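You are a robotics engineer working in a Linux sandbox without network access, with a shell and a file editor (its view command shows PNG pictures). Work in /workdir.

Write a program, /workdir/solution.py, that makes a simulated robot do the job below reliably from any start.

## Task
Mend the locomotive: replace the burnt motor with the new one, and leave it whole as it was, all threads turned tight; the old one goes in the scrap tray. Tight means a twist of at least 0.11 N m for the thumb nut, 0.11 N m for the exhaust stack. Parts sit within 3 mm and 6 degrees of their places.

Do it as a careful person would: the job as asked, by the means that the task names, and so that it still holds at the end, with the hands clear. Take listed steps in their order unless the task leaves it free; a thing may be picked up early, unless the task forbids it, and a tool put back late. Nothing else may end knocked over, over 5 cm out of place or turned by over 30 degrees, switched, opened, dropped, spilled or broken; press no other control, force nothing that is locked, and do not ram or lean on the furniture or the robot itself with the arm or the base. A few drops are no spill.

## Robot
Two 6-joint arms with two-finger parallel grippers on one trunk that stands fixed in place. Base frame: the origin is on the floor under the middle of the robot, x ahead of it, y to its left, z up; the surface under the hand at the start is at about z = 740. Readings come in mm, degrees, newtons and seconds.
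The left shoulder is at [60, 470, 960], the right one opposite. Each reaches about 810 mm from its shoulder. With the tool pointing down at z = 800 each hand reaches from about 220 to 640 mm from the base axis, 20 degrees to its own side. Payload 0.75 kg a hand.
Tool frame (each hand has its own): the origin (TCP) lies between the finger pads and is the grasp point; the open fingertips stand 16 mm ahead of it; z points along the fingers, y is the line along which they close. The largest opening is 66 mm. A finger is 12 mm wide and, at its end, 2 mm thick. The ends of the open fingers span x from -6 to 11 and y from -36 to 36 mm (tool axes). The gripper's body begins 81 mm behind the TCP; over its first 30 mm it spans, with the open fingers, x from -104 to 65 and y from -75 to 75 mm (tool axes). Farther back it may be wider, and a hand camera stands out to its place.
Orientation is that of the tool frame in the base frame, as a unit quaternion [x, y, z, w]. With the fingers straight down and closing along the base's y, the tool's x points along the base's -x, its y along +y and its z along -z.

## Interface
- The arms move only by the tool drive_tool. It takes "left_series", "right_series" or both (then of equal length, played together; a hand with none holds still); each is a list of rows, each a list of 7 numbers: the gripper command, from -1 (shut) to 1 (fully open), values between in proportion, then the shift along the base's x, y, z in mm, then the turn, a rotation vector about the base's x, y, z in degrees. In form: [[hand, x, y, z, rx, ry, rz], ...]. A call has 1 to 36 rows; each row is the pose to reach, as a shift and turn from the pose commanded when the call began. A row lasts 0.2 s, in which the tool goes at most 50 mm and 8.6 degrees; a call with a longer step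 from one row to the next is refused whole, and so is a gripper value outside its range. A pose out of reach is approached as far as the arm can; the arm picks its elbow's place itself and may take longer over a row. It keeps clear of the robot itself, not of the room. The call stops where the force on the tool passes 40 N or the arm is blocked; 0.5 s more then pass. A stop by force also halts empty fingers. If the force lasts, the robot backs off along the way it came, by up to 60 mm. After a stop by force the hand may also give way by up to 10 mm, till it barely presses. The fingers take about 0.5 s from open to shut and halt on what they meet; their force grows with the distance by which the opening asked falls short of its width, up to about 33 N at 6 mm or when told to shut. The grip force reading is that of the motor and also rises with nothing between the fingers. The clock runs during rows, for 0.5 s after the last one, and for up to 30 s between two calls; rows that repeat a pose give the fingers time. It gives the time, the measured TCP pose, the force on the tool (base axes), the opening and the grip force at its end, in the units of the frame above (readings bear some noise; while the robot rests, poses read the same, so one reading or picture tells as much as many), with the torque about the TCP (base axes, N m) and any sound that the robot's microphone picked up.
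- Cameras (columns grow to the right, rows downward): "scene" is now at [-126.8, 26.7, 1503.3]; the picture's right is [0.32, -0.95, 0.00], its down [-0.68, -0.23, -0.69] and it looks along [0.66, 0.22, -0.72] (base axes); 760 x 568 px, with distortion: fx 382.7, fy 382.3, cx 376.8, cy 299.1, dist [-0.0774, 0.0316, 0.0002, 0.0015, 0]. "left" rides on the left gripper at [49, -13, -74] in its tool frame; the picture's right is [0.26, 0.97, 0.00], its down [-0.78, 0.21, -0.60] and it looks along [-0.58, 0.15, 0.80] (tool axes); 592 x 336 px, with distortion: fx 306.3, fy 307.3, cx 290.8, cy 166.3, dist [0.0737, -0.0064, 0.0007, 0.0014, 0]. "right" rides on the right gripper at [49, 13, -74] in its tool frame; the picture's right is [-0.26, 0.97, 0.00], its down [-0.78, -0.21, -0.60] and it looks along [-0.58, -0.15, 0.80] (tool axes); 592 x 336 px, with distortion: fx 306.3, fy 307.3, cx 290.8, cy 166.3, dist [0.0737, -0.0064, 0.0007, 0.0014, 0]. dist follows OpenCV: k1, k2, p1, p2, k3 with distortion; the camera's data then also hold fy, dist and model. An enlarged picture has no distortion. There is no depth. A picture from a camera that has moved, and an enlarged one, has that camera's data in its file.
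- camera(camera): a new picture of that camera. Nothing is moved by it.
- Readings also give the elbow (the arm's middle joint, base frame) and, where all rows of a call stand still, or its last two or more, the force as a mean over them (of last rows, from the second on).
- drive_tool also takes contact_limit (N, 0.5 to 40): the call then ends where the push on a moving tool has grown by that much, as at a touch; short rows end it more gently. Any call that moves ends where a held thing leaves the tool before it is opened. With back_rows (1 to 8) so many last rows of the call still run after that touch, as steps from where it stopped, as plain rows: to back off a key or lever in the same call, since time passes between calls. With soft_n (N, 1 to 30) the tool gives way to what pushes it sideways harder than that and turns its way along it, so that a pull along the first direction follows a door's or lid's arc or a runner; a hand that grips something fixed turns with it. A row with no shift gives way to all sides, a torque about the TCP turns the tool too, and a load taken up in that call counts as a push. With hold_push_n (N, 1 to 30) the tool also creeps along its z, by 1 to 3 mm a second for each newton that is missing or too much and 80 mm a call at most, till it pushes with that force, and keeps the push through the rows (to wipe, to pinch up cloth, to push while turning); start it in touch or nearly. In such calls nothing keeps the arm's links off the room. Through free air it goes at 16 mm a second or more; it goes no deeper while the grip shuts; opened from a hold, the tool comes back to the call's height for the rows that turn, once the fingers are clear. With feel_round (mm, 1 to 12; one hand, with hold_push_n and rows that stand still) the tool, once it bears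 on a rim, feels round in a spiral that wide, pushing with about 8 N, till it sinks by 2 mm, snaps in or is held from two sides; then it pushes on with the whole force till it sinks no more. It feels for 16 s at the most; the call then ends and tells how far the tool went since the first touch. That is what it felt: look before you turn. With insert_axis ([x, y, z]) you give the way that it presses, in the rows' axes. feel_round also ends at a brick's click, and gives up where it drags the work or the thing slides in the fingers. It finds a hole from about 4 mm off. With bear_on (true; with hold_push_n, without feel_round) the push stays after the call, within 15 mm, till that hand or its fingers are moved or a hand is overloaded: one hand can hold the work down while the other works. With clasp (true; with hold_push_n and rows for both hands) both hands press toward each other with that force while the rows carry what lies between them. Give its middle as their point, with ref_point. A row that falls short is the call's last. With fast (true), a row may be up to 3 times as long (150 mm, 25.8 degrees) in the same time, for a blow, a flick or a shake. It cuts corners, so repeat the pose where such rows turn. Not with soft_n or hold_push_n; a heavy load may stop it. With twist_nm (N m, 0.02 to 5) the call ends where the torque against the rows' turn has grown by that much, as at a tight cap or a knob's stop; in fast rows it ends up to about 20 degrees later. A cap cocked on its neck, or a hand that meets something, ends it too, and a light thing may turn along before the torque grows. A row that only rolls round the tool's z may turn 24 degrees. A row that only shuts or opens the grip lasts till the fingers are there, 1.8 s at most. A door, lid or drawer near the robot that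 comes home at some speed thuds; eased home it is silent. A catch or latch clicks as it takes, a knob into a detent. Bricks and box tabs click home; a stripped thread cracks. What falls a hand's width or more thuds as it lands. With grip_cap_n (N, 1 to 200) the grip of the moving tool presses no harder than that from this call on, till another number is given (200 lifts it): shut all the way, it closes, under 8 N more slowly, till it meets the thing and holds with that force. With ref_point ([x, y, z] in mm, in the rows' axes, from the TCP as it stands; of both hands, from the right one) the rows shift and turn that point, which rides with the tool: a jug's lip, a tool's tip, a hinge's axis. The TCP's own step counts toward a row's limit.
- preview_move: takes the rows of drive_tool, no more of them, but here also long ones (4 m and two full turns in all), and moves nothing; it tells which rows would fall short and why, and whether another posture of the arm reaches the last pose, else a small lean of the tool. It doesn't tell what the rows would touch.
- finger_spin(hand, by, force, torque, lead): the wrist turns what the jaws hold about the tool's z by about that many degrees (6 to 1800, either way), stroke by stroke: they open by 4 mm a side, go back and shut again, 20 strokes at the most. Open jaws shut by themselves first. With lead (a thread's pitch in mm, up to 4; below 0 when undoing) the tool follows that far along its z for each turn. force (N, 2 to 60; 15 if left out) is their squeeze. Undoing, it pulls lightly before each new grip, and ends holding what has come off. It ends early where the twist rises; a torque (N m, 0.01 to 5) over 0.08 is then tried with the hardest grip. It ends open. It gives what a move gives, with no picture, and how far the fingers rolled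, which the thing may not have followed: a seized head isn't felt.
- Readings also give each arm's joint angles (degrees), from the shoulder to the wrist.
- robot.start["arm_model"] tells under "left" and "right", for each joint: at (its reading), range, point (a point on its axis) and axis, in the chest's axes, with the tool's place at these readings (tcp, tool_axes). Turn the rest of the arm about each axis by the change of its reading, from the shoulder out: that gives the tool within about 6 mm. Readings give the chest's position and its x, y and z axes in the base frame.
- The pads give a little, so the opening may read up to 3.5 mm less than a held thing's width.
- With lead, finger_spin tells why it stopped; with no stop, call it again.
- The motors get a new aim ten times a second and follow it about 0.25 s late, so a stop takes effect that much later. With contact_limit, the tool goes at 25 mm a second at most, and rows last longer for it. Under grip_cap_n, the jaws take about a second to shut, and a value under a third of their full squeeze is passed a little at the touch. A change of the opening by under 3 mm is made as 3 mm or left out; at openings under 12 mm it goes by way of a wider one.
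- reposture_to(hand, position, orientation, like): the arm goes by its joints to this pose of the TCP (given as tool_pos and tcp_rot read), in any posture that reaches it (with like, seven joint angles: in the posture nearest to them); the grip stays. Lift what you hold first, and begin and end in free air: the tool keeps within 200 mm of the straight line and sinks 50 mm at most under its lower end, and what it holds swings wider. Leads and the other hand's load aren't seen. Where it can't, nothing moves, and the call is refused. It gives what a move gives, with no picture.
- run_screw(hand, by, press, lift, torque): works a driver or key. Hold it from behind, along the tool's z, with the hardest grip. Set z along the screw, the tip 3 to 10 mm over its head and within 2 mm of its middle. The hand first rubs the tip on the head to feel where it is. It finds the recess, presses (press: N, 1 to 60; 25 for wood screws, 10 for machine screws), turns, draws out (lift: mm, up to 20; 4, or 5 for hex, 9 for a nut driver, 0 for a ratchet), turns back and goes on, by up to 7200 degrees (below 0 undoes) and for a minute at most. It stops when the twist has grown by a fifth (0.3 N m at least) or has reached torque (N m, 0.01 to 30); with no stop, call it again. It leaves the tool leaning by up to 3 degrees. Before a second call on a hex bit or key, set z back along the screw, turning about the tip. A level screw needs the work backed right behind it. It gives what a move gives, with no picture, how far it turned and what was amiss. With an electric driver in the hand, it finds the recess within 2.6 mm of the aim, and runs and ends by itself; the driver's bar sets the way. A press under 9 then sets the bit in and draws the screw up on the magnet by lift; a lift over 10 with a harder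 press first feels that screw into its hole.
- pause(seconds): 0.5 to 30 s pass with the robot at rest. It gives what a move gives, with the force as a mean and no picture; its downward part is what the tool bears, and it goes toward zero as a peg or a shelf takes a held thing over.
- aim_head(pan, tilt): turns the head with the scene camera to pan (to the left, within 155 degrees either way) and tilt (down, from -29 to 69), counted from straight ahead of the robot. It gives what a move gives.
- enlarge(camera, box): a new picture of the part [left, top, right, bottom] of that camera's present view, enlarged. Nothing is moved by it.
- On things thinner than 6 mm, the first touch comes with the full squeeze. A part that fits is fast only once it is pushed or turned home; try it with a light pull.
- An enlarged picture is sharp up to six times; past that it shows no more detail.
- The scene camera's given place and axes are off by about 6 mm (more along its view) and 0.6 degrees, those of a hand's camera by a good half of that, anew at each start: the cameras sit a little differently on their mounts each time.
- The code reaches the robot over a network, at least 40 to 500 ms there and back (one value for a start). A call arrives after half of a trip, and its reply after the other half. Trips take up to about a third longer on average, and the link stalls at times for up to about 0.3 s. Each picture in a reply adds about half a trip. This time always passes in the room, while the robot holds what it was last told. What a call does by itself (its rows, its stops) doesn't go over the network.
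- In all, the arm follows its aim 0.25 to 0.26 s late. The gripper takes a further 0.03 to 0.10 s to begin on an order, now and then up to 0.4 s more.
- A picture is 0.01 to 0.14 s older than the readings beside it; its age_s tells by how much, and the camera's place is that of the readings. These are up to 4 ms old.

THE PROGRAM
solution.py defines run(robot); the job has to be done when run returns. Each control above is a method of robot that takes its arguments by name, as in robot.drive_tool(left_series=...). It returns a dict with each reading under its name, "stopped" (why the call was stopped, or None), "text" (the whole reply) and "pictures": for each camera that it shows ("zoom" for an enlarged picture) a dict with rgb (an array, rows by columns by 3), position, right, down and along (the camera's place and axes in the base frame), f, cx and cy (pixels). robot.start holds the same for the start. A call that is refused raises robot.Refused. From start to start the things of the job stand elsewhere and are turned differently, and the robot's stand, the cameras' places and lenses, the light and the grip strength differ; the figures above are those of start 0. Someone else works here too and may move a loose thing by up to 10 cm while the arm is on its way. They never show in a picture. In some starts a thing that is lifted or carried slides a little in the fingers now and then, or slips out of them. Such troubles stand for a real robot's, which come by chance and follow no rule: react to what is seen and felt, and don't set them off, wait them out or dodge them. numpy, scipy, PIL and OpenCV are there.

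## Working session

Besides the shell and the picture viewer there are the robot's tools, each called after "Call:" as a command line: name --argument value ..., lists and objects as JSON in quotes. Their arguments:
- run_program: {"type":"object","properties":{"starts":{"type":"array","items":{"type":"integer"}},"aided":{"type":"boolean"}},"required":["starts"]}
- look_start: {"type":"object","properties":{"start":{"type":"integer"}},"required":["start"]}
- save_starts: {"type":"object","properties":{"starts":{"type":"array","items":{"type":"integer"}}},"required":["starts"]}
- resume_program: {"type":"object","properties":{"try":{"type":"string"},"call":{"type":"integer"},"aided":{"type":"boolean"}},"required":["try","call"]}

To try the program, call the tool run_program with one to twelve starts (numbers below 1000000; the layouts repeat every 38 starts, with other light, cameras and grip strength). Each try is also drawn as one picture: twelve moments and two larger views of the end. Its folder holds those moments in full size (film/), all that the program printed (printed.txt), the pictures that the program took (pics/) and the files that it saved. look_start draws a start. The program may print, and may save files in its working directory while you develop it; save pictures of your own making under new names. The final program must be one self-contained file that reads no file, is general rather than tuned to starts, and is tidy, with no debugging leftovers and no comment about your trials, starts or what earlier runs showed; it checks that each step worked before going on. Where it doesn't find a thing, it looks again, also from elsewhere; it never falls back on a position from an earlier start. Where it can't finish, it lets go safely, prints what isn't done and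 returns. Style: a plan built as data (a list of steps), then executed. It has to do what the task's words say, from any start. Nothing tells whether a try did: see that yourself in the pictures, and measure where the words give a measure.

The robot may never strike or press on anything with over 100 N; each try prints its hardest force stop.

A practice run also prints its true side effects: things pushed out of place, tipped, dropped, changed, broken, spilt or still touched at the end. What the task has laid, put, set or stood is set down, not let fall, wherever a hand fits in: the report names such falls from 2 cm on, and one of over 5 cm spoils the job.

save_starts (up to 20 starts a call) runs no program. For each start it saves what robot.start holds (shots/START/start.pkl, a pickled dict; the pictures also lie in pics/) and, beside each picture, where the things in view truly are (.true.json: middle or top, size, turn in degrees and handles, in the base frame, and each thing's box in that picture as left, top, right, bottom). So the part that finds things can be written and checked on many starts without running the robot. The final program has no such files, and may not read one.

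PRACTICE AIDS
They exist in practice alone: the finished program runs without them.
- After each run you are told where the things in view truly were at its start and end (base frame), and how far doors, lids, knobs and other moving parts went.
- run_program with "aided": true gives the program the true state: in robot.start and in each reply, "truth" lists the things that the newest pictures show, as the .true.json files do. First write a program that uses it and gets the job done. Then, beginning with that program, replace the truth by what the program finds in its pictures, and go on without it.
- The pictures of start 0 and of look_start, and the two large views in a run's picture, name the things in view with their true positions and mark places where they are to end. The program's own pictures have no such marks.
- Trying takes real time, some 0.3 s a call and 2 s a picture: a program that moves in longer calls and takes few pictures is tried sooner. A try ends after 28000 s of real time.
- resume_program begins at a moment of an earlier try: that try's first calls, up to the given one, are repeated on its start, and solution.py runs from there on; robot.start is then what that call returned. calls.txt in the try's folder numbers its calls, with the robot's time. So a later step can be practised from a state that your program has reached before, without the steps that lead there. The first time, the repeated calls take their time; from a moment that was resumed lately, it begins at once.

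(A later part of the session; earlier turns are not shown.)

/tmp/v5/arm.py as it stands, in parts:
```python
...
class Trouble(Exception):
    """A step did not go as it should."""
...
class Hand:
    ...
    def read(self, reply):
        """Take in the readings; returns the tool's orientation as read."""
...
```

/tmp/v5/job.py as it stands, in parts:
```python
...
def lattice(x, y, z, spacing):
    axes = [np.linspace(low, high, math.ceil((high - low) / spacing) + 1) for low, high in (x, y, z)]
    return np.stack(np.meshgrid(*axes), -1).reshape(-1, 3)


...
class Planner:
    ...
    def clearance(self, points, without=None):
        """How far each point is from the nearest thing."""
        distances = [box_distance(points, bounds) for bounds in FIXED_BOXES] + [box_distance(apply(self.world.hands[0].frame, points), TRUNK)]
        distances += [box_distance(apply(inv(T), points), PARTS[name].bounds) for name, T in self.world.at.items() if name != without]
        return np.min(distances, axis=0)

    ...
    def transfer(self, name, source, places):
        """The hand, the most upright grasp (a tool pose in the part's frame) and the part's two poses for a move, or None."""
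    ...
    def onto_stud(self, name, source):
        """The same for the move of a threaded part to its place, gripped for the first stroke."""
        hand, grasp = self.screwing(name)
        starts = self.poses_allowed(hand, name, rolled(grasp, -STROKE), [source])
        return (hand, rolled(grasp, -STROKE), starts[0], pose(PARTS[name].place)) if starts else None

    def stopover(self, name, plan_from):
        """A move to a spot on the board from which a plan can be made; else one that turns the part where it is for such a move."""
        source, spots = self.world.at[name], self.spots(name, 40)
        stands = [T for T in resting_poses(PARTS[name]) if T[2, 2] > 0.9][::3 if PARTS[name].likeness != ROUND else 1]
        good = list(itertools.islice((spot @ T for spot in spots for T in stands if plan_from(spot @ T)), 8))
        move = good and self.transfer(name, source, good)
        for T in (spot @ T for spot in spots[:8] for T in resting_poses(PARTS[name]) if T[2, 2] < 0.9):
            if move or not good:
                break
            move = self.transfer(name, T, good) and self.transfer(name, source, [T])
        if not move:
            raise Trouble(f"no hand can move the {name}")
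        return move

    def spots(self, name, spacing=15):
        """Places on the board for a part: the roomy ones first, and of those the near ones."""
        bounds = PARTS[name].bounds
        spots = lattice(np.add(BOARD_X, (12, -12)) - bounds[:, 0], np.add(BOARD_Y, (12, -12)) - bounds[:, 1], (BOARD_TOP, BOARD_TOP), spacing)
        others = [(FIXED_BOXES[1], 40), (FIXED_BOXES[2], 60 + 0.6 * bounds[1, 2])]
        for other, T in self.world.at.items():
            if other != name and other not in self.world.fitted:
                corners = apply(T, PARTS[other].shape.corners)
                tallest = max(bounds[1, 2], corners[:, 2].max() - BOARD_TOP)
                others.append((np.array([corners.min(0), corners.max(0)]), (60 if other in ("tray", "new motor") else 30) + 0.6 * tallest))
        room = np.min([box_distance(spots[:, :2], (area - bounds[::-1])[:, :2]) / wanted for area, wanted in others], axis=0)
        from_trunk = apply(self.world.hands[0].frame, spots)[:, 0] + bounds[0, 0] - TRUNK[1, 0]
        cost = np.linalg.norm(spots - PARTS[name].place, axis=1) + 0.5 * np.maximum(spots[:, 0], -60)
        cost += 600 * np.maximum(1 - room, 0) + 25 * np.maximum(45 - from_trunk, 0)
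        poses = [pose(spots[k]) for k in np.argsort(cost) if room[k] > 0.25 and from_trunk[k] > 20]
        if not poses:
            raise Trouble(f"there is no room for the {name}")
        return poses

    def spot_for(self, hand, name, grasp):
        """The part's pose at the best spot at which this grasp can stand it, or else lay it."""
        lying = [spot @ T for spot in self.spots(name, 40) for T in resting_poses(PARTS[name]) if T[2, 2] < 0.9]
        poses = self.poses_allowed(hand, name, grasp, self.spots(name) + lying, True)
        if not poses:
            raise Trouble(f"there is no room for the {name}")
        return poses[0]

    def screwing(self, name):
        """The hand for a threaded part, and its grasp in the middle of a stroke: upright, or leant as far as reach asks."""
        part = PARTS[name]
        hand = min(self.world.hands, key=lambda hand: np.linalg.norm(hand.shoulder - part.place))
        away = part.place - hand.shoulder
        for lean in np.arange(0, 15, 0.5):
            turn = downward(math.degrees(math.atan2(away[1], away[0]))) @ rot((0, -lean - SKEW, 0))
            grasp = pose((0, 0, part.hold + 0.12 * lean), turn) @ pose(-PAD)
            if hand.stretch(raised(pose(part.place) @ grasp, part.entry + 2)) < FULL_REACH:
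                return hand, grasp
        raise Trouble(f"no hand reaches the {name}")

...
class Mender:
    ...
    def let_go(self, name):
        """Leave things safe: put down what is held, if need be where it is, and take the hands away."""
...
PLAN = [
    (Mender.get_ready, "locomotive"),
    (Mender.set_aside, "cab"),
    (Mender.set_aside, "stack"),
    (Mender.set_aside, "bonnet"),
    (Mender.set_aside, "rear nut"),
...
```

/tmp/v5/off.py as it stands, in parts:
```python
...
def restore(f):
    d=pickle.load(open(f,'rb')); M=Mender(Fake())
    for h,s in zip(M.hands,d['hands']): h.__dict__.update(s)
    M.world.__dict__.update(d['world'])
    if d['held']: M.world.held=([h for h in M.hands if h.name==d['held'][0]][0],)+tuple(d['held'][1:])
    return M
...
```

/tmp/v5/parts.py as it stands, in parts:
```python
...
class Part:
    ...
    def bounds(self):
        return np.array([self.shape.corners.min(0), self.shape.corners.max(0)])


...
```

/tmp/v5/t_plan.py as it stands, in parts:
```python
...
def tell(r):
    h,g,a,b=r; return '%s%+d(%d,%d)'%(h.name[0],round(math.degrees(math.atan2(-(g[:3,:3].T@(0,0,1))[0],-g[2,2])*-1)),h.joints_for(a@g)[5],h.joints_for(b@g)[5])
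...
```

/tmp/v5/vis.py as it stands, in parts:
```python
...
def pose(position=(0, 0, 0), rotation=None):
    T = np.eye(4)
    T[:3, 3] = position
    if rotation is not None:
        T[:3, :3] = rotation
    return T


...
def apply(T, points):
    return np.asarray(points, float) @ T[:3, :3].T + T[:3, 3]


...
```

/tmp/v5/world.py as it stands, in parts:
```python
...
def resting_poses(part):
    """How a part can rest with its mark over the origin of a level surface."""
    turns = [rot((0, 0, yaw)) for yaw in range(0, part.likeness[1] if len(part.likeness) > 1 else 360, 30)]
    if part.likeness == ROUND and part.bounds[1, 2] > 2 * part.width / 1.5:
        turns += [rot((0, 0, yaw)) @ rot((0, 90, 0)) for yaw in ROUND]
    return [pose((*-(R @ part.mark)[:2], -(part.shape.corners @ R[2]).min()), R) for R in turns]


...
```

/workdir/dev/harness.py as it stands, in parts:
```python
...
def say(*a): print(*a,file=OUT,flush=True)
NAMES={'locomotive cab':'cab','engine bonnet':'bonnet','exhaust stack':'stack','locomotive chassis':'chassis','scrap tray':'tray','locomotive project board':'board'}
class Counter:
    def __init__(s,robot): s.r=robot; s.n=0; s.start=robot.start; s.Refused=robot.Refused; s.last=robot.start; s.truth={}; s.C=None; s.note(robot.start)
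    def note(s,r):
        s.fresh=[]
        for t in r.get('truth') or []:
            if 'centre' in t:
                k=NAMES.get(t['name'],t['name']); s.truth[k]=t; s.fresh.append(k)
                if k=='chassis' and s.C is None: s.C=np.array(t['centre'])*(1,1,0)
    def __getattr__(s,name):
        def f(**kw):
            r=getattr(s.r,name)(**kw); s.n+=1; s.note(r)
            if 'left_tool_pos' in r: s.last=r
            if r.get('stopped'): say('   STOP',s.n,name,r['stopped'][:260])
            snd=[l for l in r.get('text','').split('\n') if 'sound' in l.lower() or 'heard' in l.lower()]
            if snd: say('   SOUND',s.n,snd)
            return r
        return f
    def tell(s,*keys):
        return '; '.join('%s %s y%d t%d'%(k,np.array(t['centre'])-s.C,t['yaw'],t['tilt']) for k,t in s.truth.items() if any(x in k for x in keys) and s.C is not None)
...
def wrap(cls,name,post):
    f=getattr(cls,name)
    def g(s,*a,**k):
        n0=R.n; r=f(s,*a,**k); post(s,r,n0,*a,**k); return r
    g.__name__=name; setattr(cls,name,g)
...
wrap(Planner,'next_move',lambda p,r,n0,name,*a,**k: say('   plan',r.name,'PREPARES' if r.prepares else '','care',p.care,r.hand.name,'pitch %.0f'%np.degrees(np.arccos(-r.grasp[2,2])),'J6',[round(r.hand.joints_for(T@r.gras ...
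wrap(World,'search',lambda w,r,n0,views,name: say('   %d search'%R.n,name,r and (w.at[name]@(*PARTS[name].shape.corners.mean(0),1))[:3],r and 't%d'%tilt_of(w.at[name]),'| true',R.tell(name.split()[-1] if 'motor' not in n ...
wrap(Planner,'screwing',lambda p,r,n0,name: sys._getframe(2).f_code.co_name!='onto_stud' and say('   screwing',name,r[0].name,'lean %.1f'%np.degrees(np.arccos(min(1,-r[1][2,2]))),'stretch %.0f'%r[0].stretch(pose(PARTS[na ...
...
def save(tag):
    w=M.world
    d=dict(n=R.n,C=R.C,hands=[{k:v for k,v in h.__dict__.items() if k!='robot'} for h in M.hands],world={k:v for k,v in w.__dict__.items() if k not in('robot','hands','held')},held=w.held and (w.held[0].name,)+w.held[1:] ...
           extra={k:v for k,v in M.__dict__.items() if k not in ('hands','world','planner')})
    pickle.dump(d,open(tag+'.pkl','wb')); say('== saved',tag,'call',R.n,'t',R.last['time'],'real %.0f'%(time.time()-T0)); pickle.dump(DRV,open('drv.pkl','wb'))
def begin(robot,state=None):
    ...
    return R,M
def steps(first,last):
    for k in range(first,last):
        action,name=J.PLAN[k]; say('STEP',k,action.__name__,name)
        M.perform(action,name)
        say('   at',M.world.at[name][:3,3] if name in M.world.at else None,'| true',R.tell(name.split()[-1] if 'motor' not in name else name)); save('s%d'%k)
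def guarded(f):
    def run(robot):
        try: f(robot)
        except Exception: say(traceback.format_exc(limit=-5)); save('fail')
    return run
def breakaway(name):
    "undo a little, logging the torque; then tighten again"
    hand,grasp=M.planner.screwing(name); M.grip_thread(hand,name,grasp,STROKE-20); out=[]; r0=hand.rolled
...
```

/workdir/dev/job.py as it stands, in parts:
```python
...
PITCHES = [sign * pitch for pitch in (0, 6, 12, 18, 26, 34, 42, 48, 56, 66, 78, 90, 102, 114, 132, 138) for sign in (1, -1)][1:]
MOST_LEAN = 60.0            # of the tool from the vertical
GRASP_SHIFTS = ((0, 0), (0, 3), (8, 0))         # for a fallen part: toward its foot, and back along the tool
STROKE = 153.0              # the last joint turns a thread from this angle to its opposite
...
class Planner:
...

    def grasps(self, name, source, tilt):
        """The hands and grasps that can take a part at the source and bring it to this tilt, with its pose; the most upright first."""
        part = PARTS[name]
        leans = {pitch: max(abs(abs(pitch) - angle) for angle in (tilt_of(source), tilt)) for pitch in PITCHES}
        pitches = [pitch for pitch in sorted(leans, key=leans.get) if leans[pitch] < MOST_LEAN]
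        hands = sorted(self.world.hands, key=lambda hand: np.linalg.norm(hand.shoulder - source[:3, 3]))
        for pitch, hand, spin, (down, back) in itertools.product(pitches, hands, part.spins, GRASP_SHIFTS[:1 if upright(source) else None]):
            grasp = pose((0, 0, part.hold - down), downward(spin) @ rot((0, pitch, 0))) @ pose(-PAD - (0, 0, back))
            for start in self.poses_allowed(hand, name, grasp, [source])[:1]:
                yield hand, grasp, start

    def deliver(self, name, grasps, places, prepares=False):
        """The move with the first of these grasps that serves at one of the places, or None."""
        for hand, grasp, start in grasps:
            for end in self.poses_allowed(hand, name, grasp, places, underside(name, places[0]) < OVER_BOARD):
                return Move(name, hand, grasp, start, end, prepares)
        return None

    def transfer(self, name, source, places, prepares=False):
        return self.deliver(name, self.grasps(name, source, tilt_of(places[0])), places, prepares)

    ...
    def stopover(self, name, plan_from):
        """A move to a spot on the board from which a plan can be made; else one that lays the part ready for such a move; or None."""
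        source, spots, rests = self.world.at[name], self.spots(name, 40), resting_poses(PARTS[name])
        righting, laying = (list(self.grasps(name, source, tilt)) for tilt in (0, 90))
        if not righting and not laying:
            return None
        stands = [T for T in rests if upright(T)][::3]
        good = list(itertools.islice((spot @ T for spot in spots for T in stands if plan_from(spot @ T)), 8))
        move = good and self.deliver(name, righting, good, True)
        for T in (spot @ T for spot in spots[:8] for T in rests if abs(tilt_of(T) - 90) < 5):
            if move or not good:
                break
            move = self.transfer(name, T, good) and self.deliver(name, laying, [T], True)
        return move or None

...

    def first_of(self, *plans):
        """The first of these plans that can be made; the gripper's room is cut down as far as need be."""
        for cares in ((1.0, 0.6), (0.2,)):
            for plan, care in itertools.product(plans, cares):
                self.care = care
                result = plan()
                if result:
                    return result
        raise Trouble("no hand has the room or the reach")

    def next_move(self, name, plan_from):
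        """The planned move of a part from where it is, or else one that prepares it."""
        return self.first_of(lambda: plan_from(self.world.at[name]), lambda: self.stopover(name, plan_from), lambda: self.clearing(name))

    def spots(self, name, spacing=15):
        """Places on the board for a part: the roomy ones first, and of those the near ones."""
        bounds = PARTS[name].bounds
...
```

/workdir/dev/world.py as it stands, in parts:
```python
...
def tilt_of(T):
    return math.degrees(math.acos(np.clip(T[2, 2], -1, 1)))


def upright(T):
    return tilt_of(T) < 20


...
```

```bash
cd /workdir/dev; python - <<'E'
def sub(f,a,b):
    s=open(f).read(); assert s.count(a)==1,(f,a,s.count(a))
    open(f,'w').write(s.replace(a,b))
def between(f,a,b,new):
    s=open(f).read(); i=s.index(a); j=s.index(b,i); open(f,'w').write(s[:i]+new+s[j:])
f='job.py'
sub(f,'MOST_LEAN = 60.0            # of the tool from the vertical\n','FINE_LEAN, MOST_LEAN = 45.0, 60.0       # of the tool from the vertical: for fine work, and at all\n')
sub(f,'def grasps(self, name, source, tilt):','def grasps(self, name, source, tilt, lean=MOST_LEAN):')
sub(f,'if leans[pitch] < MOST_LEAN]','if leans[pitch] < lean]')
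sub(f,'''        return self.deliver(name, self.grasps(name, source, tilt_of(places[0])), places, prepares)''','''        grasps = self.grasps(name, source, tilt_of(places[0]), MOST_LEAN if prepares else FINE_LEAN)
        return self.deliver(name, grasps, places, prepares)''')
sub(f,'move = self.transfer(name, T, good) and','move = self.transfer(name, T, good, True) and')
between(f,'    def first_of(self','    def spots(self','''    def first_of(self, *plans):
        """The first of these plans that can be made; each comes with the care that it is made with."""
        for plan, care in plans:
            self.care = care
            result = plan()
            if result:
                return result
        raise Trouble("no hand has the room or the reach")

    def next_move(self, name, plan_from):
        """The planned move of a part from where it is, or else one that prepares it."""
        direct = functools.partial(plan_from, self.world.at[name])
        stopover, clearing = functools.partial(self.stopover, name, plan_from), functools.partial(self.clearing, name)
        return self.first_of((direct, 1), (stopover, 1), (direct, 0.6), (stopover, 0.6), (clearing, 1), (direct, 0.2), (stopover, 0.2))

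''')
between(f,'        lying = [spot @ T for spot in self.spots(name, 40)','    def screwing','''        fallen = [spot @ T for spot in self.spots(name, 40) for T in resting_poses(PARTS[name]) if not upright(T)]
        stand, lay = (functools.partial(self.poses_allowed, hand, name, grasp, places, True) for places in (self.spots(name), fallen))
        return self.first_of((stand, 1), (stand, 0.6), (stand, 0.2), (lay, 1), (lay, 0.2))[0]

''')
E
cat > t_tumble.py <<'E'
"""offline: plan the righting of fallen parts"""
from t_plan import *
rng=np.random.default_rng(int(sys.argv[1]))
for trial in range(int(sys.argv[2])):
    st=rng.choice([1,2,3,5,6,8,12,13,19]); M=restore('/workdir/runs/050_start%d/s7.pkl'%st); w,p=M.world,M.planner
    name=rng.choice(['rear nut','stack','new motor','cab']); part=PARTS[name]
    k=[i for i,(a,n) in enumerate(PLAN) if n==name][-1]
    for a,n in PLAN[8:k]: w.at[n]=pose(PARTS[n].place); w.fitted.add(n)
    rests=[T for T in resting_poses(part) if not upright(T)]; tl=rng.choice(part.tumbles); rests=[T for T in rests if abs(tilt_of(T)-abs(tl))<1]
    while 1:
        T=pose((rng.uniform(-130,100),rng.uniform(-330,330),752),rot((0,0,rng.uniform(0,30))))@rests[rng.integers(len(rests))]
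        if p.clearance(apply(T,lattice(*part.bounds.T,8))*(1,1,0)+(0,0,765),name).min()>8: break
    w.at[name]=T; s='%d %s t%d @%d,%d: '%(st,name,tilt_of(T),*T[:2,3]); t=time.time()
    f=(lambda T:p.onto_stud(name,T)) if part.thread else (lambda T:p.transfer(name,T,[pose(part.place)]))
    try:
        for _ in range(5):
            r=p.next_move(name,f)
            if p.care<1: s+='CARE%.1f '%p.care
            if not r.prepares: s+='DONE'; break
            w.at[r.name]=r.end; s+='VIA '+r.name[:2]+tell(r)+'@%d,%d t%d '%(*r.end[:2,3],tilt_of(r.end))
    except Trouble as e: s+='FAIL'
    print(s,'%.0fs'%(time.time()-t),flush=True)
E
export OMP_NUM_THREADS=1; (python t_plan.py 0 4 > /tmp/a.txt; timeout 450 python t_tumble.py 1 14 >> /tmp/a.txt) & timeout 500 python t_tumble.py 2 16 > /tmp/b.txt; wait; cat /tmp/a.txt /tmp/b.txt
```

```text
0 [435. 105.] 13s ca l+0(37,27)@-136,236 | st l~3.0@-138,-89 | bo l+0(136,142)@-136,44 | re l~1.0@-138,-164 | fr l~1.0@-94,-134 | ba l+0(134,99)@78,281 | bu VIA bul+26(106,145)@-128,-237 t0 r+0(-6,33) [10s] | ne l+0(-13,-14) | ba l+0(99,134) | bo l+0(142,136) | ca l+0(27,37)
4 [435. -45.] 39s ca l+18(-119,-108)@-122,281 | st r~1.0@-138,-89 | bo r+0(-43,-58)@-136,-280 | re r~1.0@-123,14 | fr r~1.0@-123,74 | ba r+0(-42,-34)@-106,-44 | bu r+0(-12,17) | ne VIA nel+78(129,151)@-128,201 t90 VIA nel-48(-23,55)@95,237 t0 l+26(-70,130) [35s] | ba r+0(-34,-42) | bo r+0(-58,-43) | ca l+18(-108,-119)
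6 new motor t180 @-96,296: VIA nel-132(20,141)@21,233 t90 VIA nel-42(45,-140)@-165,79 t0 DONE 29s
19 cab t89 @-28,297: VIA cal-90(-1,-55)@-68,346 t89 VIA cal-48(-21,-146)@-68,301 t0 DONE 6s
6 cab t89 @-70,89: VIA cal+90(53,-152)@-113,301 t89 VIA cal-42(16,-46)@-68,301 t0 DONE 5s
8 cab t89 @-138,195: VIA cal-42(39,-154)@-68,301 t0 DONE 8s
12 cab t89 @-111,-317: FAIL 64s
3 new motor t90 @-97,-159: VIA ner+56(-132,58)@-91,179 t90 VIA nel+56(122,56)@58,276 t0 DONE 43s
13 cab t89 @-99,138: VIA cal-42(38,-38)@-68,301 t0 DONE 2s
12 rear nut t42 @-81,-137: VIA rer-26(144,-46)@-129,39 t0 DONE 3s
3 cab t89 @-34,259: VIA cal+90(-129,35)@-23,301 t89 VIA cal-42(156,-155)@-68,301 t0 DONE 16s
5 new motor t180 @91,-64: FAIL 1s
1 new motor t180 @-101,154: VIA bor+18(153,101)@-136,-280 t0 VIA cal+0(35,18)@-78,325 t0 FAIL 3s
19 stack t180 @-16,311: VIA cal+0(34,62)@-107,56 t0 FAIL 225s
3 new motor t180 @-28,-191: VIA bor+26(64,135)@-92,118 t0 VIA ner-138(138,-150)@-128,-240 t90 VIA ner+56(153,23)@-128,-276 t0 DONE 20s
5 rear nut t180 @99,-156: FAIL 1s
13 stack t87 @54,-205: CARE0.6 VIA str+90(32,141)@-130,-176 t87 VIA str-48(-24,27)@-130,-159 t0 DONE 11s
3 rear nut t90 @-5,252: VIA rel+102(-1,146)@-129,9 t90 VIA rer-48(62,126)@-129,0 t0 DONE 16s
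19 stack t180 @-105,-196: FAIL 68s
19 new motor t180 @-29,258: VIA nel-138(12,-139)@58,319 t90 VIA nel-48(-33,-137)@58,276 t0 DONE 26s
1 cab t89 @-35,-262: FAIL 58s
12 new motor t90 @90,262: VIA nel+56(122,35)@21,276 t0 DONE 13s
19 cab t89 @4,348: VIA cal+56(141,14)@-68,301 t0 DONE 2s
1 new motor t180 @-120,-134: VIA ner-138(-130,30)@-128,-240 t90 VIA ner+56(160,-160)@-128,-276 t0 DONE 36s
6 stack t180 @-127,-134: CARE0.6 VIA str-132(-28,23)@-130,-176 t87 VIA str-48(-27,20)@-130,-159 t0 DONE 79s
8 cab t89 @-129,274: VIA cal+56(-134,-26)@-68,301 t0 DONE 4s
3 stack t87 @-130,-215: VIA str-48(39,-24)@-130,-159 t0 DONE 3s
5 cab t89 @-101,-117: FAIL 18s
1 stack t180 @9,308: VIA stl-132(12,-90)@-130,-142 t87 VIA str-48(-128,35)@-130,-159 t0 DONE 10s
6 stack t180 @-129,268: VIA stl-132(24,-69)@-130,-142 t87 VIA str-48(-146,20)@-130,-159 t0 DONE 8s
6 rear nut t90 @-22,201: VIA cal+0(45,58)@-136,71 t0 VIA rel-90(129,119)@-53,269 t90 VIA rel-42(31,-136)@-91,198 t0 DONE 146s
```

```bash
cd /workdir/dev; python - <<'E'
def sub(f,a,b):
    s=open(f).read(); assert s.count(a)==1,(f,a,s.count(a))
    open(f,'w').write(s.replace(a,b))
f='job.py'
sub(f,'''        move = good and self.deliver(name, righting, good, True)
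''','''        if not upright(source):
            good += [spot @ T for spot in spots[:16] for T in stands]
        move = good and self.deliver(name, righting, good, True)
''')
sub(f,'''"""A move to a spot on the board from which a plan can be made; else one that lays the part ready for such a move; or None."""''','''"""A move that stands a part on the board, if it can be where a plan can be made; else one that lays it ready for that; or None."""''')
f='harness.py'
sub(f,'''            r=getattr(s.r,name)(**kw); s.n+=1; s.note(r)
''','''            r=(name=='drive_tool' and inject(s,kw)) or getattr(s.r,name)(**kw); s.n+=1; s.note(r)
''')
sub(f,'class Counter:','''DROP={'hazard':0,'left':0}; RNG=np.random.default_rng(abs(hash(os.getcwd()[-12:]))%2**31)
def inject(s,kw):
    "practice only: let a carried part fall"
    held=M.world.held
    if not held or not DROP['left'] or not any(f.name=='travel' for f in traceback.extract_stack(limit=9)): return None
    key=held[0].name+'_series'; rows=[list(r) for r in kw[key]]; hit=np.flatnonzero(RNG.random(len(rows))<DROP['hazard'])
    if not len(hit): return None
    k=hit[0]; DROP['left']-=1; g=min(1,2*(PARTS[held[1]].width+10)/66-1); rows=(rows+[rows[-1]]*3)[:min(36,k+3)]
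    for r in rows[k:]: r[0]=g
    s.r.drive_tool(**{key:rows}); r=dict(s.r.drive_tool(**{key:[[-1,0,0,0,0,0,0]]})); s.n+=1
    say('   DROP',held[1],'near',(held[0].pose@pose(rotation=np.eye(3))@held[2])[:3,3]+rows[k][1:4],'gap',r[held[0].name+'_finger_gap'])
    r['stopped']='injected: the held thing left the tool; the commanded pose is now the measured one'; return r
class Counter:''')
sub(f,'''say('STEP',k,action.__name__,name)
''','''say('STEP',k,action.__name__,name)
        DROP['left']=1; DROP['hazard']=HAZARD(k)
''')
sub(f,'def steps(first,last):','HAZARD=lambda k: 0\ndef steps(first,last):')
sub(f,'''        try: f(robot)
''','''        import cProfile; P=cProfile.Profile() if os.getcwd().endswith(PROFILE) else None
        try: P.runcall(f,robot) if P else f(robot)
''')
sub(f,'''save('fail')
''','''save('fail')
        say('cpu %.0f'%time.process_time())
        if P: P.dump_stats('prof.out')
''')
sub(f,'def guarded(f):',"PROFILE='none'\ndef guarded(f):")
sub(f,"wrap(World,'search'","wrap(Mender,'recover',lambda m,r,n0,name: name in PARTS and say('   %d recovered'%R.n,name,name in m.world.at and apply(m.world.at[name],PARTS[name].shape.corners.mean(0)),name in m.world.at and 't%d'%tilt_of(m.world.at[name]),'fitted' if name in m.world.fitted else '','| true',R.tell(name.split()[-1] if 'motor' not in name else name)))\nwrap(World,'search'")
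E
cat > ../solution.py <<'E'
import sys; sys.path.insert(0,'/workdir/dev')
from harness import *
import harness
harness.PROFILE='start12'
@guarded
def run(robot):
    harness.HAZARD=lambda k: 0.13 if k<8 else 0.03
    R,M=begin(robot)
    for k in range(15):
        try: steps(k,k+1)
        except Trouble as t:
            say('GAVE UP',k,t); M.let_go(J.PLAN[k][1])
            if k>=7 or k==0: break
E
cd /workdir; rm -rf runs/0[0-3]*/pics runs/04*/pics runs/0[0-4]*/ov; du -sh runs
```

```text
12G	runs
```

Call:
run_program --starts '[1,3,4,5,8,12,16,17,2,19]' --aided true

```text
start 1: the program ran to its end; ended at 2150 s after 818 calls; force stops 0; side effects: lo burnt was dropped, not set down; picture: runs/051_start1/film.png
truly, at the start (base frame, mm): new motor middle [445.0, 337.0, 774.0], turned 40.0 degrees; engine bonnet middle [435.0, 27.0, 825.0], turned -90.0 degrees; locomotive cab middle [435.0, 123.0, 846.0], turned -90.0 degrees; exhaust stack middle [435.0, -31.0, 872.0], turned -90.0 degrees; scrap tray top [485.0, -235.0, 756.0], turned 90.0 degrees; locomotive chassis middle [435.0, 55.0, 814.0], turned -90.0 degrees; locomotive project board middle [400.0, 55.0, 760.0], turned -90.0 degrees; scrap tray middle [485.0, -235.0, 763.0], turned -90.0 degrees; locomotive leaflet middle [700.0, 65.0, 873.0], turned -86.0 degrees
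truly, at the end (base frame, mm): new motor middle [445.0, 337.0, 774.0], turned 40.0 degrees; ballast weight middle [515.0, 249.0, 757.0], turned -90.0 degrees; engine bonnet middle [314.0, 157.0, 783.0], turned -91.0 degrees; locomotive cab middle [299.0, 300.0, 804.0], turned -90.0 degrees; thumb nut middle [332.0, 55.0, 758.0], turned -61.0 degrees; thumb nut middle [510.0, 222.0, 768.0], turned -130.0 degrees; exhaust stack middle [308.0, 119.0, 823.0], turned 26.0 degrees; burnt motor middle [528.0, -368.0, 752.0], turned -180.0 degrees; scrap tray top [485.0, -235.0, 756.0], turned 90.0 degrees; scrap tray middle [485.0, -235.0, 763.0], turned -90.0 degrees; green t-shirt middle [601.0, -547.0, 776.0], its own corners (two of the hem, then the upper outer ends) [[681.0, -550.0, 743.0], [606.0, -569.0, 741.0], [583.0, -447.0, 741.0], [661.0, -618.0, 743.0]], the middle of its top edge [508.0, -493.0, 742.0], 17% lying open; duster middle [530.0, 613.0, 757.0], its own corners [[550.0, 625.0, 741.0], [598.0, 683.0, 741.0], [525.0, 665.0, 743.0], [504.0, 510.0, 742.0]], 33% lying open; locomotive chassis middle [435.0, 54.0, 814.0], turned -90.0 degrees; locomotive project board middle [400.0, 55.0, 760.0], turned -90.0 degrees; locomotive leaflet middle [700.0, 65.0, 873.0], turned -86.0 degrees

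start 3: the program ran to its end; ended at 1513 s after 691 calls; force stops 0; side effects: lo burnt was dropped, not set down; picture: runs/051_start3/film.png
truly, at the start (base frame, mm): new motor middle [556.0, 172.0, 774.0], turned 137.0 degrees; engine bonnet middle [485.0, -73.0, 825.0], turned -90.0 degrees; locomotive cab middle [485.0, 23.0, 846.0], turned -90.0 degrees; exhaust stack middle [485.0, -131.0, 872.0], turned -90.0 degrees; scrap tray top [535.0, -335.0, 756.0], turned 90.0 degrees; locomotive chassis middle [485.0, -45.0, 814.0], turned -90.0 degrees; scrap tray middle [535.0, -335.0, 763.0], turned -90.0 degrees; locomotive project board middle [450.0, -45.0, 760.0], turned -90.0 degrees
truly, at the end (base frame, mm): new motor middle [556.0, 172.0, 774.0], turned 137.0 degrees; ballast weight middle [391.0, -141.0, 757.0], turned -77.0 degrees; engine bonnet middle [334.0, -71.0, 783.0], turned -91.0 degrees; locomotive cab middle [362.0, 230.0, 804.0], turned -90.0 degrees; thumb nut middle [379.0, -212.0, 758.0], turned 112.0 degrees; thumb nut middle [462.0, -238.0, 761.0], turned -148.0 degrees; exhaust stack middle [430.0, -131.0, 768.0], turned 23.0 degrees; burnt motor middle [523.0, -269.0, 772.0], turned -31.0 degrees; scrap tray top [535.0, -337.0, 756.0], turned 90.0 degrees; duster middle [580.0, 513.0, 757.0], its own corners [[600.0, 525.0, 741.0], [648.0, 583.0, 741.0], [575.0, 565.0, 743.0], [554.0, 410.0, 742.0]], 33% lying open; scrap tray middle [535.0, -337.0, 763.0], turned -90.0 degrees

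start 4: the program ran to its end; ended at 1456 s after 654 calls; force stops 4, the hardest at 47 N; side effects: none; picture: runs/051_start4/film.png
truly, at the start (base frame, mm): new motor middle [519.0, 159.0, 764.0], turned -90.0 degrees; engine bonnet middle [435.0, -73.0, 825.0], turned -90.0 degrees; locomotive cab middle [435.0, 23.0, 846.0], turned -90.0 degrees; exhaust stack middle [435.0, -131.0, 872.0], turned -90.0 degrees; scrap tray top [485.0, -335.0, 756.0], turned 90.0 degrees; locomotive chassis middle [435.0, -45.0, 814.0], turned -90.0 degrees; locomotive project board middle [400.0, -45.0, 760.0], turned -90.0 degrees; scrap tray middle [485.0, -335.0, 763.0], turned -90.0 degrees
truly, at the end (base frame, mm): new motor middle [520.0, 159.0, 764.0], turned -90.0 degrees; ballast weight middle [436.0, -58.0, 829.0], turned -91.0 degrees; engine bonnet middle [286.0, -314.0, 783.0], turned -91.0 degrees; locomotive cab middle [370.0, 133.0, 804.0], turned -90.0 degrees; thumb nut middle [429.0, -63.0, 840.0], turned 167.0 degrees; thumb nut middle [334.0, -69.0, 758.0], turned 77.0 degrees; exhaust stack middle [337.0, -135.0, 768.0], turned -2.0 degrees; burnt motor middle [436.0, -58.0, 801.0], turned -89.0 degrees; scrap tray top [485.0, -335.0, 756.0], turned 90.0 degrees; duster middle [530.0, 513.0, 757.0], its own corners [[550.0, 525.0, 741.0], [598.0, 583.0, 741.0], [525.0, 565.0, 743.0], [504.0, 410.0, 742.0]], 33% lying open; scrap tray middle [485.0, -335.0, 763.0], turned -90.0 degrees; green t-shirt middle [601.0, -647.0, 776.0], its own corners (two of the hem, then the upper outer ends) [[681.0, -650.0, 743.0], [606.0, -669.0, 741.0], [583.0, -547.0, 741.0], [661.0, -718.0, 743.0]], the middle of its top edge [508.0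, -593.0, 742.0], 17% lying open

start 5: the program ran to its end; ended at 1144 s after 645 calls; force stops 0; side effects: lo burnt was dropped, not set down; picture: runs/051_start5/film.png
truly, at the start (base frame, mm): new motor middle [355.0, 214.0, 774.0], turned -90.0 degrees; engine bonnet middle [385.0, -73.0, 825.0], turned -90.0 degrees; locomotive cab middle [385.0, 23.0, 846.0], turned -90.0 degrees; exhaust stack middle [385.0, -131.0, 872.0], turned -90.0 degrees; scrap tray top [435.0, -335.0, 756.0], turned 90.0 degrees; locomotive chassis middle [385.0, -45.0, 814.0], turned -90.0 degrees; locomotive project board middle [350.0, -45.0, 760.0], turned -90.0 degrees; scrap tray middle [435.0, -335.0, 763.0], turned -90.0 degrees; locomotive leaflet middle [662.0, -25.0, 873.0], turned -91.0 degrees
truly, at the end (base frame, mm): new motor middle [355.0, 214.0, 774.0], turned -91.0 degrees; ballast weight middle [368.0, -240.0, 757.0], turned -99.0 degrees; engine bonnet middle [293.0, 14.0, 783.0], turned -91.0 degrees; locomotive cab middle [336.0, 142.0, 804.0], turned -90.0 degrees; thumb nut middle [300.0, -314.0, 758.0], turned 22.0 degrees; thumb nut middle [342.0, -221.0, 758.0], turned 112.0 degrees; exhaust stack middle [289.0, -234.0, 761.0], turned 137.0 degrees; burnt motor middle [552.0, -200.0, 752.0], turned 179.0 degrees; scrap tray top [435.0, -337.0, 756.0], turned 90.0 degrees; duster middle [480.0, 513.0, 757.0], its own corners [[500.0, 525.0, 741.0], [548.0, 583.0, 741.0], [475.0, 565.0, 743.0], [454.0, 410.0, 742.0]], 33% lying open; scrap tray middle [435.0, -337.0, 763.0], turned -90.0 degrees; green t-shirt middle [551.0, -647.0, 776.0], its own corners (two of the hem, then the upper outer ends) [[631.0, -650.0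, 743.0], [556.0, -669.0, 741.0], [533.0, -547.0, 741.0], [611.0, -718.0, 743.0]], the middle of its top edge [458.0, -593.0, 742.0], 17% lying open

start 8: the program ran to its end; ended at 4105 s after 2617 calls; force stops 0; side effects: none; picture: runs/051_start8/film.png
truly, at the start (base frame, mm): new motor middle [398.0, 185.0, 774.0], turned -153.0 degrees; engine bonnet middle [385.0, -123.0, 825.0], turned -90.0 degrees; locomotive cab middle [385.0, -27.0, 846.0], turned -90.0 degrees; exhaust stack middle [385.0, -181.0, 872.0], turned -90.0 degrees; scrap tray top [435.0, -385.0, 756.0], turned 90.0 degrees; locomotive chassis middle [385.0, -95.0, 814.0], turned -90.0 degrees; scrap tray middle [435.0, -385.0, 763.0], turned -90.0 degrees; locomotive project board middle [350.0, -95.0, 760.0], turned -90.0 degrees; locomotive leaflet middle [637.0, -78.0, 873.0], turned -87.0 degrees
truly, at the end (base frame, mm): new motor middle [386.0, -108.0, 801.0], turned -4.0 degrees; ballast weight middle [386.0, -110.0, 829.0], turned -90.0 degrees; engine bonnet middle [309.0, -358.0, 783.0], turned -87.0 degrees; locomotive cab middle [409.0, -260.0, 792.0], turned -68.0 degrees; thumb nut middle [260.0, -41.0, 758.0], turned -122.0 degrees; thumb nut middle [386.0, -141.0, 840.0], turned 119.0 degrees; exhaust stack middle [259.0, -277.0, 768.0], turned 64.0 degrees; burnt motor middle [432.0, -386.0, 778.0], turned -150.0 degrees; scrap tray top [435.0, -385.0, 756.0], turned 90.0 degrees; scrap tray middle [435.0, -385.0, 763.0], turned -90.0 degrees; duster middle [480.0, 463.0, 757.0], its own corners [[500.0, 475.0, 741.0], [548.0, 533.0, 741.0], [475.0, 515.0, 743.0], [454.0, 360.0, 742.0]], 33% lying open; green t-shirt middle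 [551.0, -697.0, 776.0], its own corners (two of the hem, then the upper outer ends) [[631.0, -700.0, 743.0], [556.0, -719.0, 741.0], [533.0, -597.0, 741.0], [611.0, -768.0, 743.0]], the middle of its top edge [458.0, -643.0, 742.0], 17% lying open

start 12: the program ran to its end; ended at 2324 s after 718 calls; force stops 0; side effects: none; picture: runs/051_start12/film.png
truly, at the start (base frame, mm): new motor middle [479.0, 236.0, 774.0], turned 152.0 degrees; engine bonnet middle [435.0, -23.0, 825.0], turned -90.0 degrees; locomotive cab middle [435.0, 73.0, 846.0], turned -90.0 degrees; exhaust stack middle [435.0, -81.0, 872.0], turned -90.0 degrees; scrap tray top [485.0, -285.0, 756.0], turned 90.0 degrees; locomotive chassis middle [435.0, 5.0, 814.0], turned -90.0 degrees; locomotive project board middle [400.0, 5.0, 760.0], turned -90.0 degrees; scrap tray middle [485.0, -285.0, 763.0], turned -90.0 degrees; locomotive leaflet middle [706.0, 7.0, 873.0], turned -95.0 degrees
truly, at the end (base frame, mm): new motor middle [479.0, 236.0, 774.0], turned 152.0 degrees; ballast weight middle [329.0, -52.0, 757.0], turned -97.0 degrees; engine bonnet middle [311.0, -274.0, 783.0], turned -90.0 degrees; locomotive cab middle [366.0, 270.0, 804.0], turned 62.0 degrees; thumb nut middle [311.0, 19.0, 758.0], turned 43.0 degrees; thumb nut middle [422.0, -79.0, 803.0], turned 72.0 degrees; exhaust stack middle [292.0, -82.0, 768.0], turned 81.0 degrees; burnt motor middle [459.0, -33.0, 806.0], turned -135.0 degrees; scrap tray top [485.0, -285.0, 756.0], turned 90.0 degrees; duster middle [530.0, 563.0, 757.0], its own corners [[550.0, 575.0, 741.0], [598.0, 633.0, 741.0], [525.0, 615.0, 743.0], [504.0, 460.0, 742.0]], 33% lying open; scrap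 tray middle [485.0, -285.0, 763.0], turned -90.0 degrees; green t-shirt middle [601.0, -597.0, 776.0], its own corners (two of the hem, then the upper outer ends) [[681.0, -600.0, 743.0], [606.0, -619.0, 741.0], [583.0, -497.0, 741.0], [661.0, -668.0, 743.0]], the middle of its top edge [508.0, -543.0, 742.0], 17% lying open

start 16: the program ran to its end; ended at 1860 s after 823 calls; force stops 0; side effects: none; picture: runs/051_start16/film.png
truly, at the start (base frame, mm): new motor middle [431.0, 298.0, 774.0], turned -124.0 degrees; engine bonnet middle [385.0, 27.0, 825.0], turned -90.0 degrees; locomotive cab middle [385.0, 123.0, 846.0], turned -90.0 degrees; exhaust stack middle [385.0, -31.0, 872.0], turned -90.0 degrees; scrap tray top [435.0, -235.0, 756.0], turned 90.0 degrees; locomotive chassis middle [385.0, 55.0, 814.0], turned -90.0 degrees; locomotive project board middle [350.0, 55.0, 760.0], turned -90.0 degrees; scrap tray middle [435.0, -235.0, 763.0], turned -90.0 degrees; locomotive leaflet middle [631.0, 67.0, 873.0], turned -91.0 degrees
truly, at the end (base frame, mm): new motor middle [371.0, 201.0, 764.0], turned -91.0 degrees; ballast weight middle [456.0, 110.0, 767.0], turned -95.0 degrees; engine bonnet middle [295.0, -49.0, 783.0], turned -89.0 degrees; locomotive cab middle [335.0, 351.0, 804.0], turned -90.0 degrees; thumb nut middle [390.0, 142.0, 809.0], turned 167.0 degrees; thumb nut middle [289.0, 84.0, 758.0], turned 138.0 degrees; exhaust stack middle [288.0, -152.0, 768.0], turned 8.0 degrees; burnt motor middle [436.0, -233.0, 778.0], turned -172.0 degrees; scrap tray top [435.0, -235.0, 756.0], turned 90.0 degrees; duster middle [480.0, 613.0, 757.0], its own corners [[500.0, 625.0, 741.0], [548.0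, 683.0, 741.0], [475.0, 665.0, 743.0], [454.0, 510.0, 742.0]], 33% lying open; green t-shirt middle [551.0, -547.0, 776.0], its own corners (two of the hem, then the upper outer ends) [[631.0, -550.0, 743.0], [556.0, -569.0, 741.0], [533.0, -447.0, 741.0], [611.0, -618.0, 743.0]], the middle of its top edge [458.0, -493.0, 742.0], 17% lying open; scrap tray middle [435.0, -235.0, 763.0], turned -90.0 degrees

start 17: the program ran to its end; ended at 1515 s after 698 calls; force stops 0; side effects: none; picture: runs/051_start17/film.png
truly, at the start (base frame, mm): new motor middle [494.0, 338.0, 774.0], turned -16.0 degrees; engine bonnet middle [435.0, 77.0, 825.0], turned -90.0 degrees; locomotive cab middle [435.0, 173.0, 846.0], turned -90.0 degrees; exhaust stack middle [435.0, 19.0, 872.0], turned -90.0 degrees; scrap tray top [485.0, -185.0, 756.0], turned 90.0 degrees; locomotive chassis middle [435.0, 105.0, 814.0], turned -90.0 degrees; locomotive project board middle [400.0, 105.0, 760.0], turned -90.0 degrees; scrap tray middle [485.0, -185.0, 763.0], turned -90.0 degrees; locomotive leaflet middle [692.0, 97.0, 873.0], turned -85.0 degrees
truly, at the end (base frame, mm): new motor middle [329.0, 110.0, 774.0], turned 115.0 degrees; ballast weight middle [301.0, 221.0, 757.0], turned -90.0 degrees; engine bonnet middle [290.0, 74.0, 783.0], turned -84.0 degrees; locomotive cab middle [312.0, 380.0, 804.0], turned -91.0 degrees; thumb nut middle [340.0, 195.0, 758.0], turned 68.0 degrees; thumb nut middle [341.0, 91.0, 758.0], turned -34.0 degrees; exhaust stack middle [470.0, -64.0, 761.0], turned -48.0 degrees; burnt motor middle [478.0, -186.0, 778.0], turned 18.0 degrees; scrap tray top [485.0, -185.0, 756.0], turned 90.0 degrees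; green t-shirt middle [602.0, -496.0, 776.0], its own corners (two of the hem, then the upper outer ends) [[681.0, -500.0, 743.0], [606.0, -519.0, 741.0], [583.0, -397.0, 741.0], [661.0, -568.0, 743.0]], the middle of its top edge [508.0, -443.0, 742.0], 17% lying open; duster middle [530.0, 663.0, 757.0], its own corners [[549.0, 675.0, 741.0], [598.0, 733.0, 741.0], [525.0, 715.0, 743.0], [504.0, 561.0, 742.0]], 33% lying open

start 2: the program ran to its end; ended at 2221 s after 874 calls; force stops 3, the hardest at 40 N; side effects: none; picture: runs/051_start2/film.png
truly, at the start (base frame, mm): new motor middle [487.0, 141.0, 774.0], turned 122.0 degrees; engine bonnet middle [435.0, -123.0, 825.0], turned -90.0 degrees; locomotive cab middle [435.0, -27.0, 846.0], turned -90.0 degrees; exhaust stack middle [435.0, -181.0, 872.0], turned -90.0 degrees; scrap tray top [485.0, -385.0, 756.0], turned 90.0 degrees; locomotive chassis middle [435.0, -95.0, 814.0], turned -90.0 degrees; locomotive project board middle [400.0, -95.0, 760.0], turned -90.0 degrees; locomotive leaflet middle [693.0, -107.0, 873.0], turned -88.0 degrees; scrap tray middle [485.0, -385.0, 763.0], turned -90.0 degrees
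truly, at the end (base frame, mm): new motor middle [285.0, -26.0, 774.0], turned 129.0 degrees; ballast weight middle [350.0, -132.0, 757.0], turned -78.0 degrees; engine bonnet middle [214.0, -116.0, 771.0], turned -91.0 degrees; locomotive cab middle [297.0, -344.0, 804.0], turned -90.0 degrees; thumb nut middle [368.0, -95.0, 761.0], turned 159.0 degrees; thumb nut middle [378.0, -159.0, 761.0], turned 114.0 degrees; exhaust stack middle [319.0, -184.0, 760.0], turned 86.0 degrees; burnt motor middle [439.0, -100.0, 810.0], turned -103.0 degrees; scrap tray top [485.0, -385.0, 756.0], turned 90.0 degrees; scrap tray middle [485.0, -385.0, 763.0], turned -90.0 degrees; duster middle [530.0, 463.0, 757.0], its own corners [[550.0, 475.0, 741.0], [598.0, 533.0, 741.0], [525.0, 515.0, 743.0], [504.0, 360.0, 742.0]], 33% lying open; green t-shirt middle [601.0, -697.0, 776.0], its own corners (two of the hem, then the upper outer ends) [[681.0, -700.0, 743.0], [606.0, -719.0, 741.0], [583.0, -597.0, 741.0], [661.0, -768.0, 743.0]], the middle of its top edge [508.0, -643.0, 742.0], 17% lying open

start 19: the program ran to its end; ended at 2351 s after 810 calls; force stops 0; side effects: none; picture: runs/051_start19/film.png
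truly, at the start (base frame, mm): new motor middle [456.0, 334.0, 774.0], turned -93.0 degrees; engine bonnet middle [385.0, 27.0, 825.0], turned -90.0 degrees; locomotive cab middle [385.0, 123.0, 846.0], turned -90.0 degrees; exhaust stack middle [385.0, -31.0, 872.0], turned -90.0 degrees; scrap tray top [435.0, -235.0, 756.0], turned 90.0 degrees; locomotive chassis middle [385.0, 55.0, 814.0], turned -90.0 degrees; locomotive project board middle [350.0, 55.0, 760.0], turned -90.0 degrees; scrap tray middle [435.0, -235.0, 763.0], turned -90.0 degrees; locomotive leaflet middle [651.0, 37.0, 873.0], turned -96.0 degrees
truly, at the end (base frame, mm): new motor middle [456.0, 334.0, 774.0], turned -93.0 degrees; ballast weight middle [384.0, 41.0, 829.0], turned -90.0 degrees; engine bonnet middle [252.0, 494.0, 773.0], turned 105.0 degrees; locomotive cab middle [344.0, 219.0, 804.0], turned -85.0 degrees; thumb nut middle [349.0, 188.0, 761.0], turned -131.0 degrees; thumb nut middle [337.0, 221.0, 862.0], turned 135.0 degrees; exhaust stack middle [331.0, -65.0, 761.0], turned 81.0 degrees; burnt motor middle [385.0, 41.0, 801.0], turned -91.0 degrees; scrap tray top [435.0, -235.0, 756.0], turned 90.0 degrees; duster middle [480.0, 613.0, 757.0], its own corners [[500.0, 625.0, 741.0], [548.0, 683.0, 741.0], [475.0, 665.0, 743.0], [454.0, 511.0, 742.0]], 33% lying open; green t-shirt middle [552.0, -546.0, 776.0], its own corners (two of the hem, then the upper outer ends) [[631.0, -550.0, 743.0], [556.0, -569.0, 741.0], [533.0, -447.0, 741.0], [611.0, -618.0, 743.0]], the middle of its top edge [458.0, -493.0, 742.0], 17% lying open; scrap tray middle [435.0, -235.0, 763.0], turned -90.0 degrees
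```

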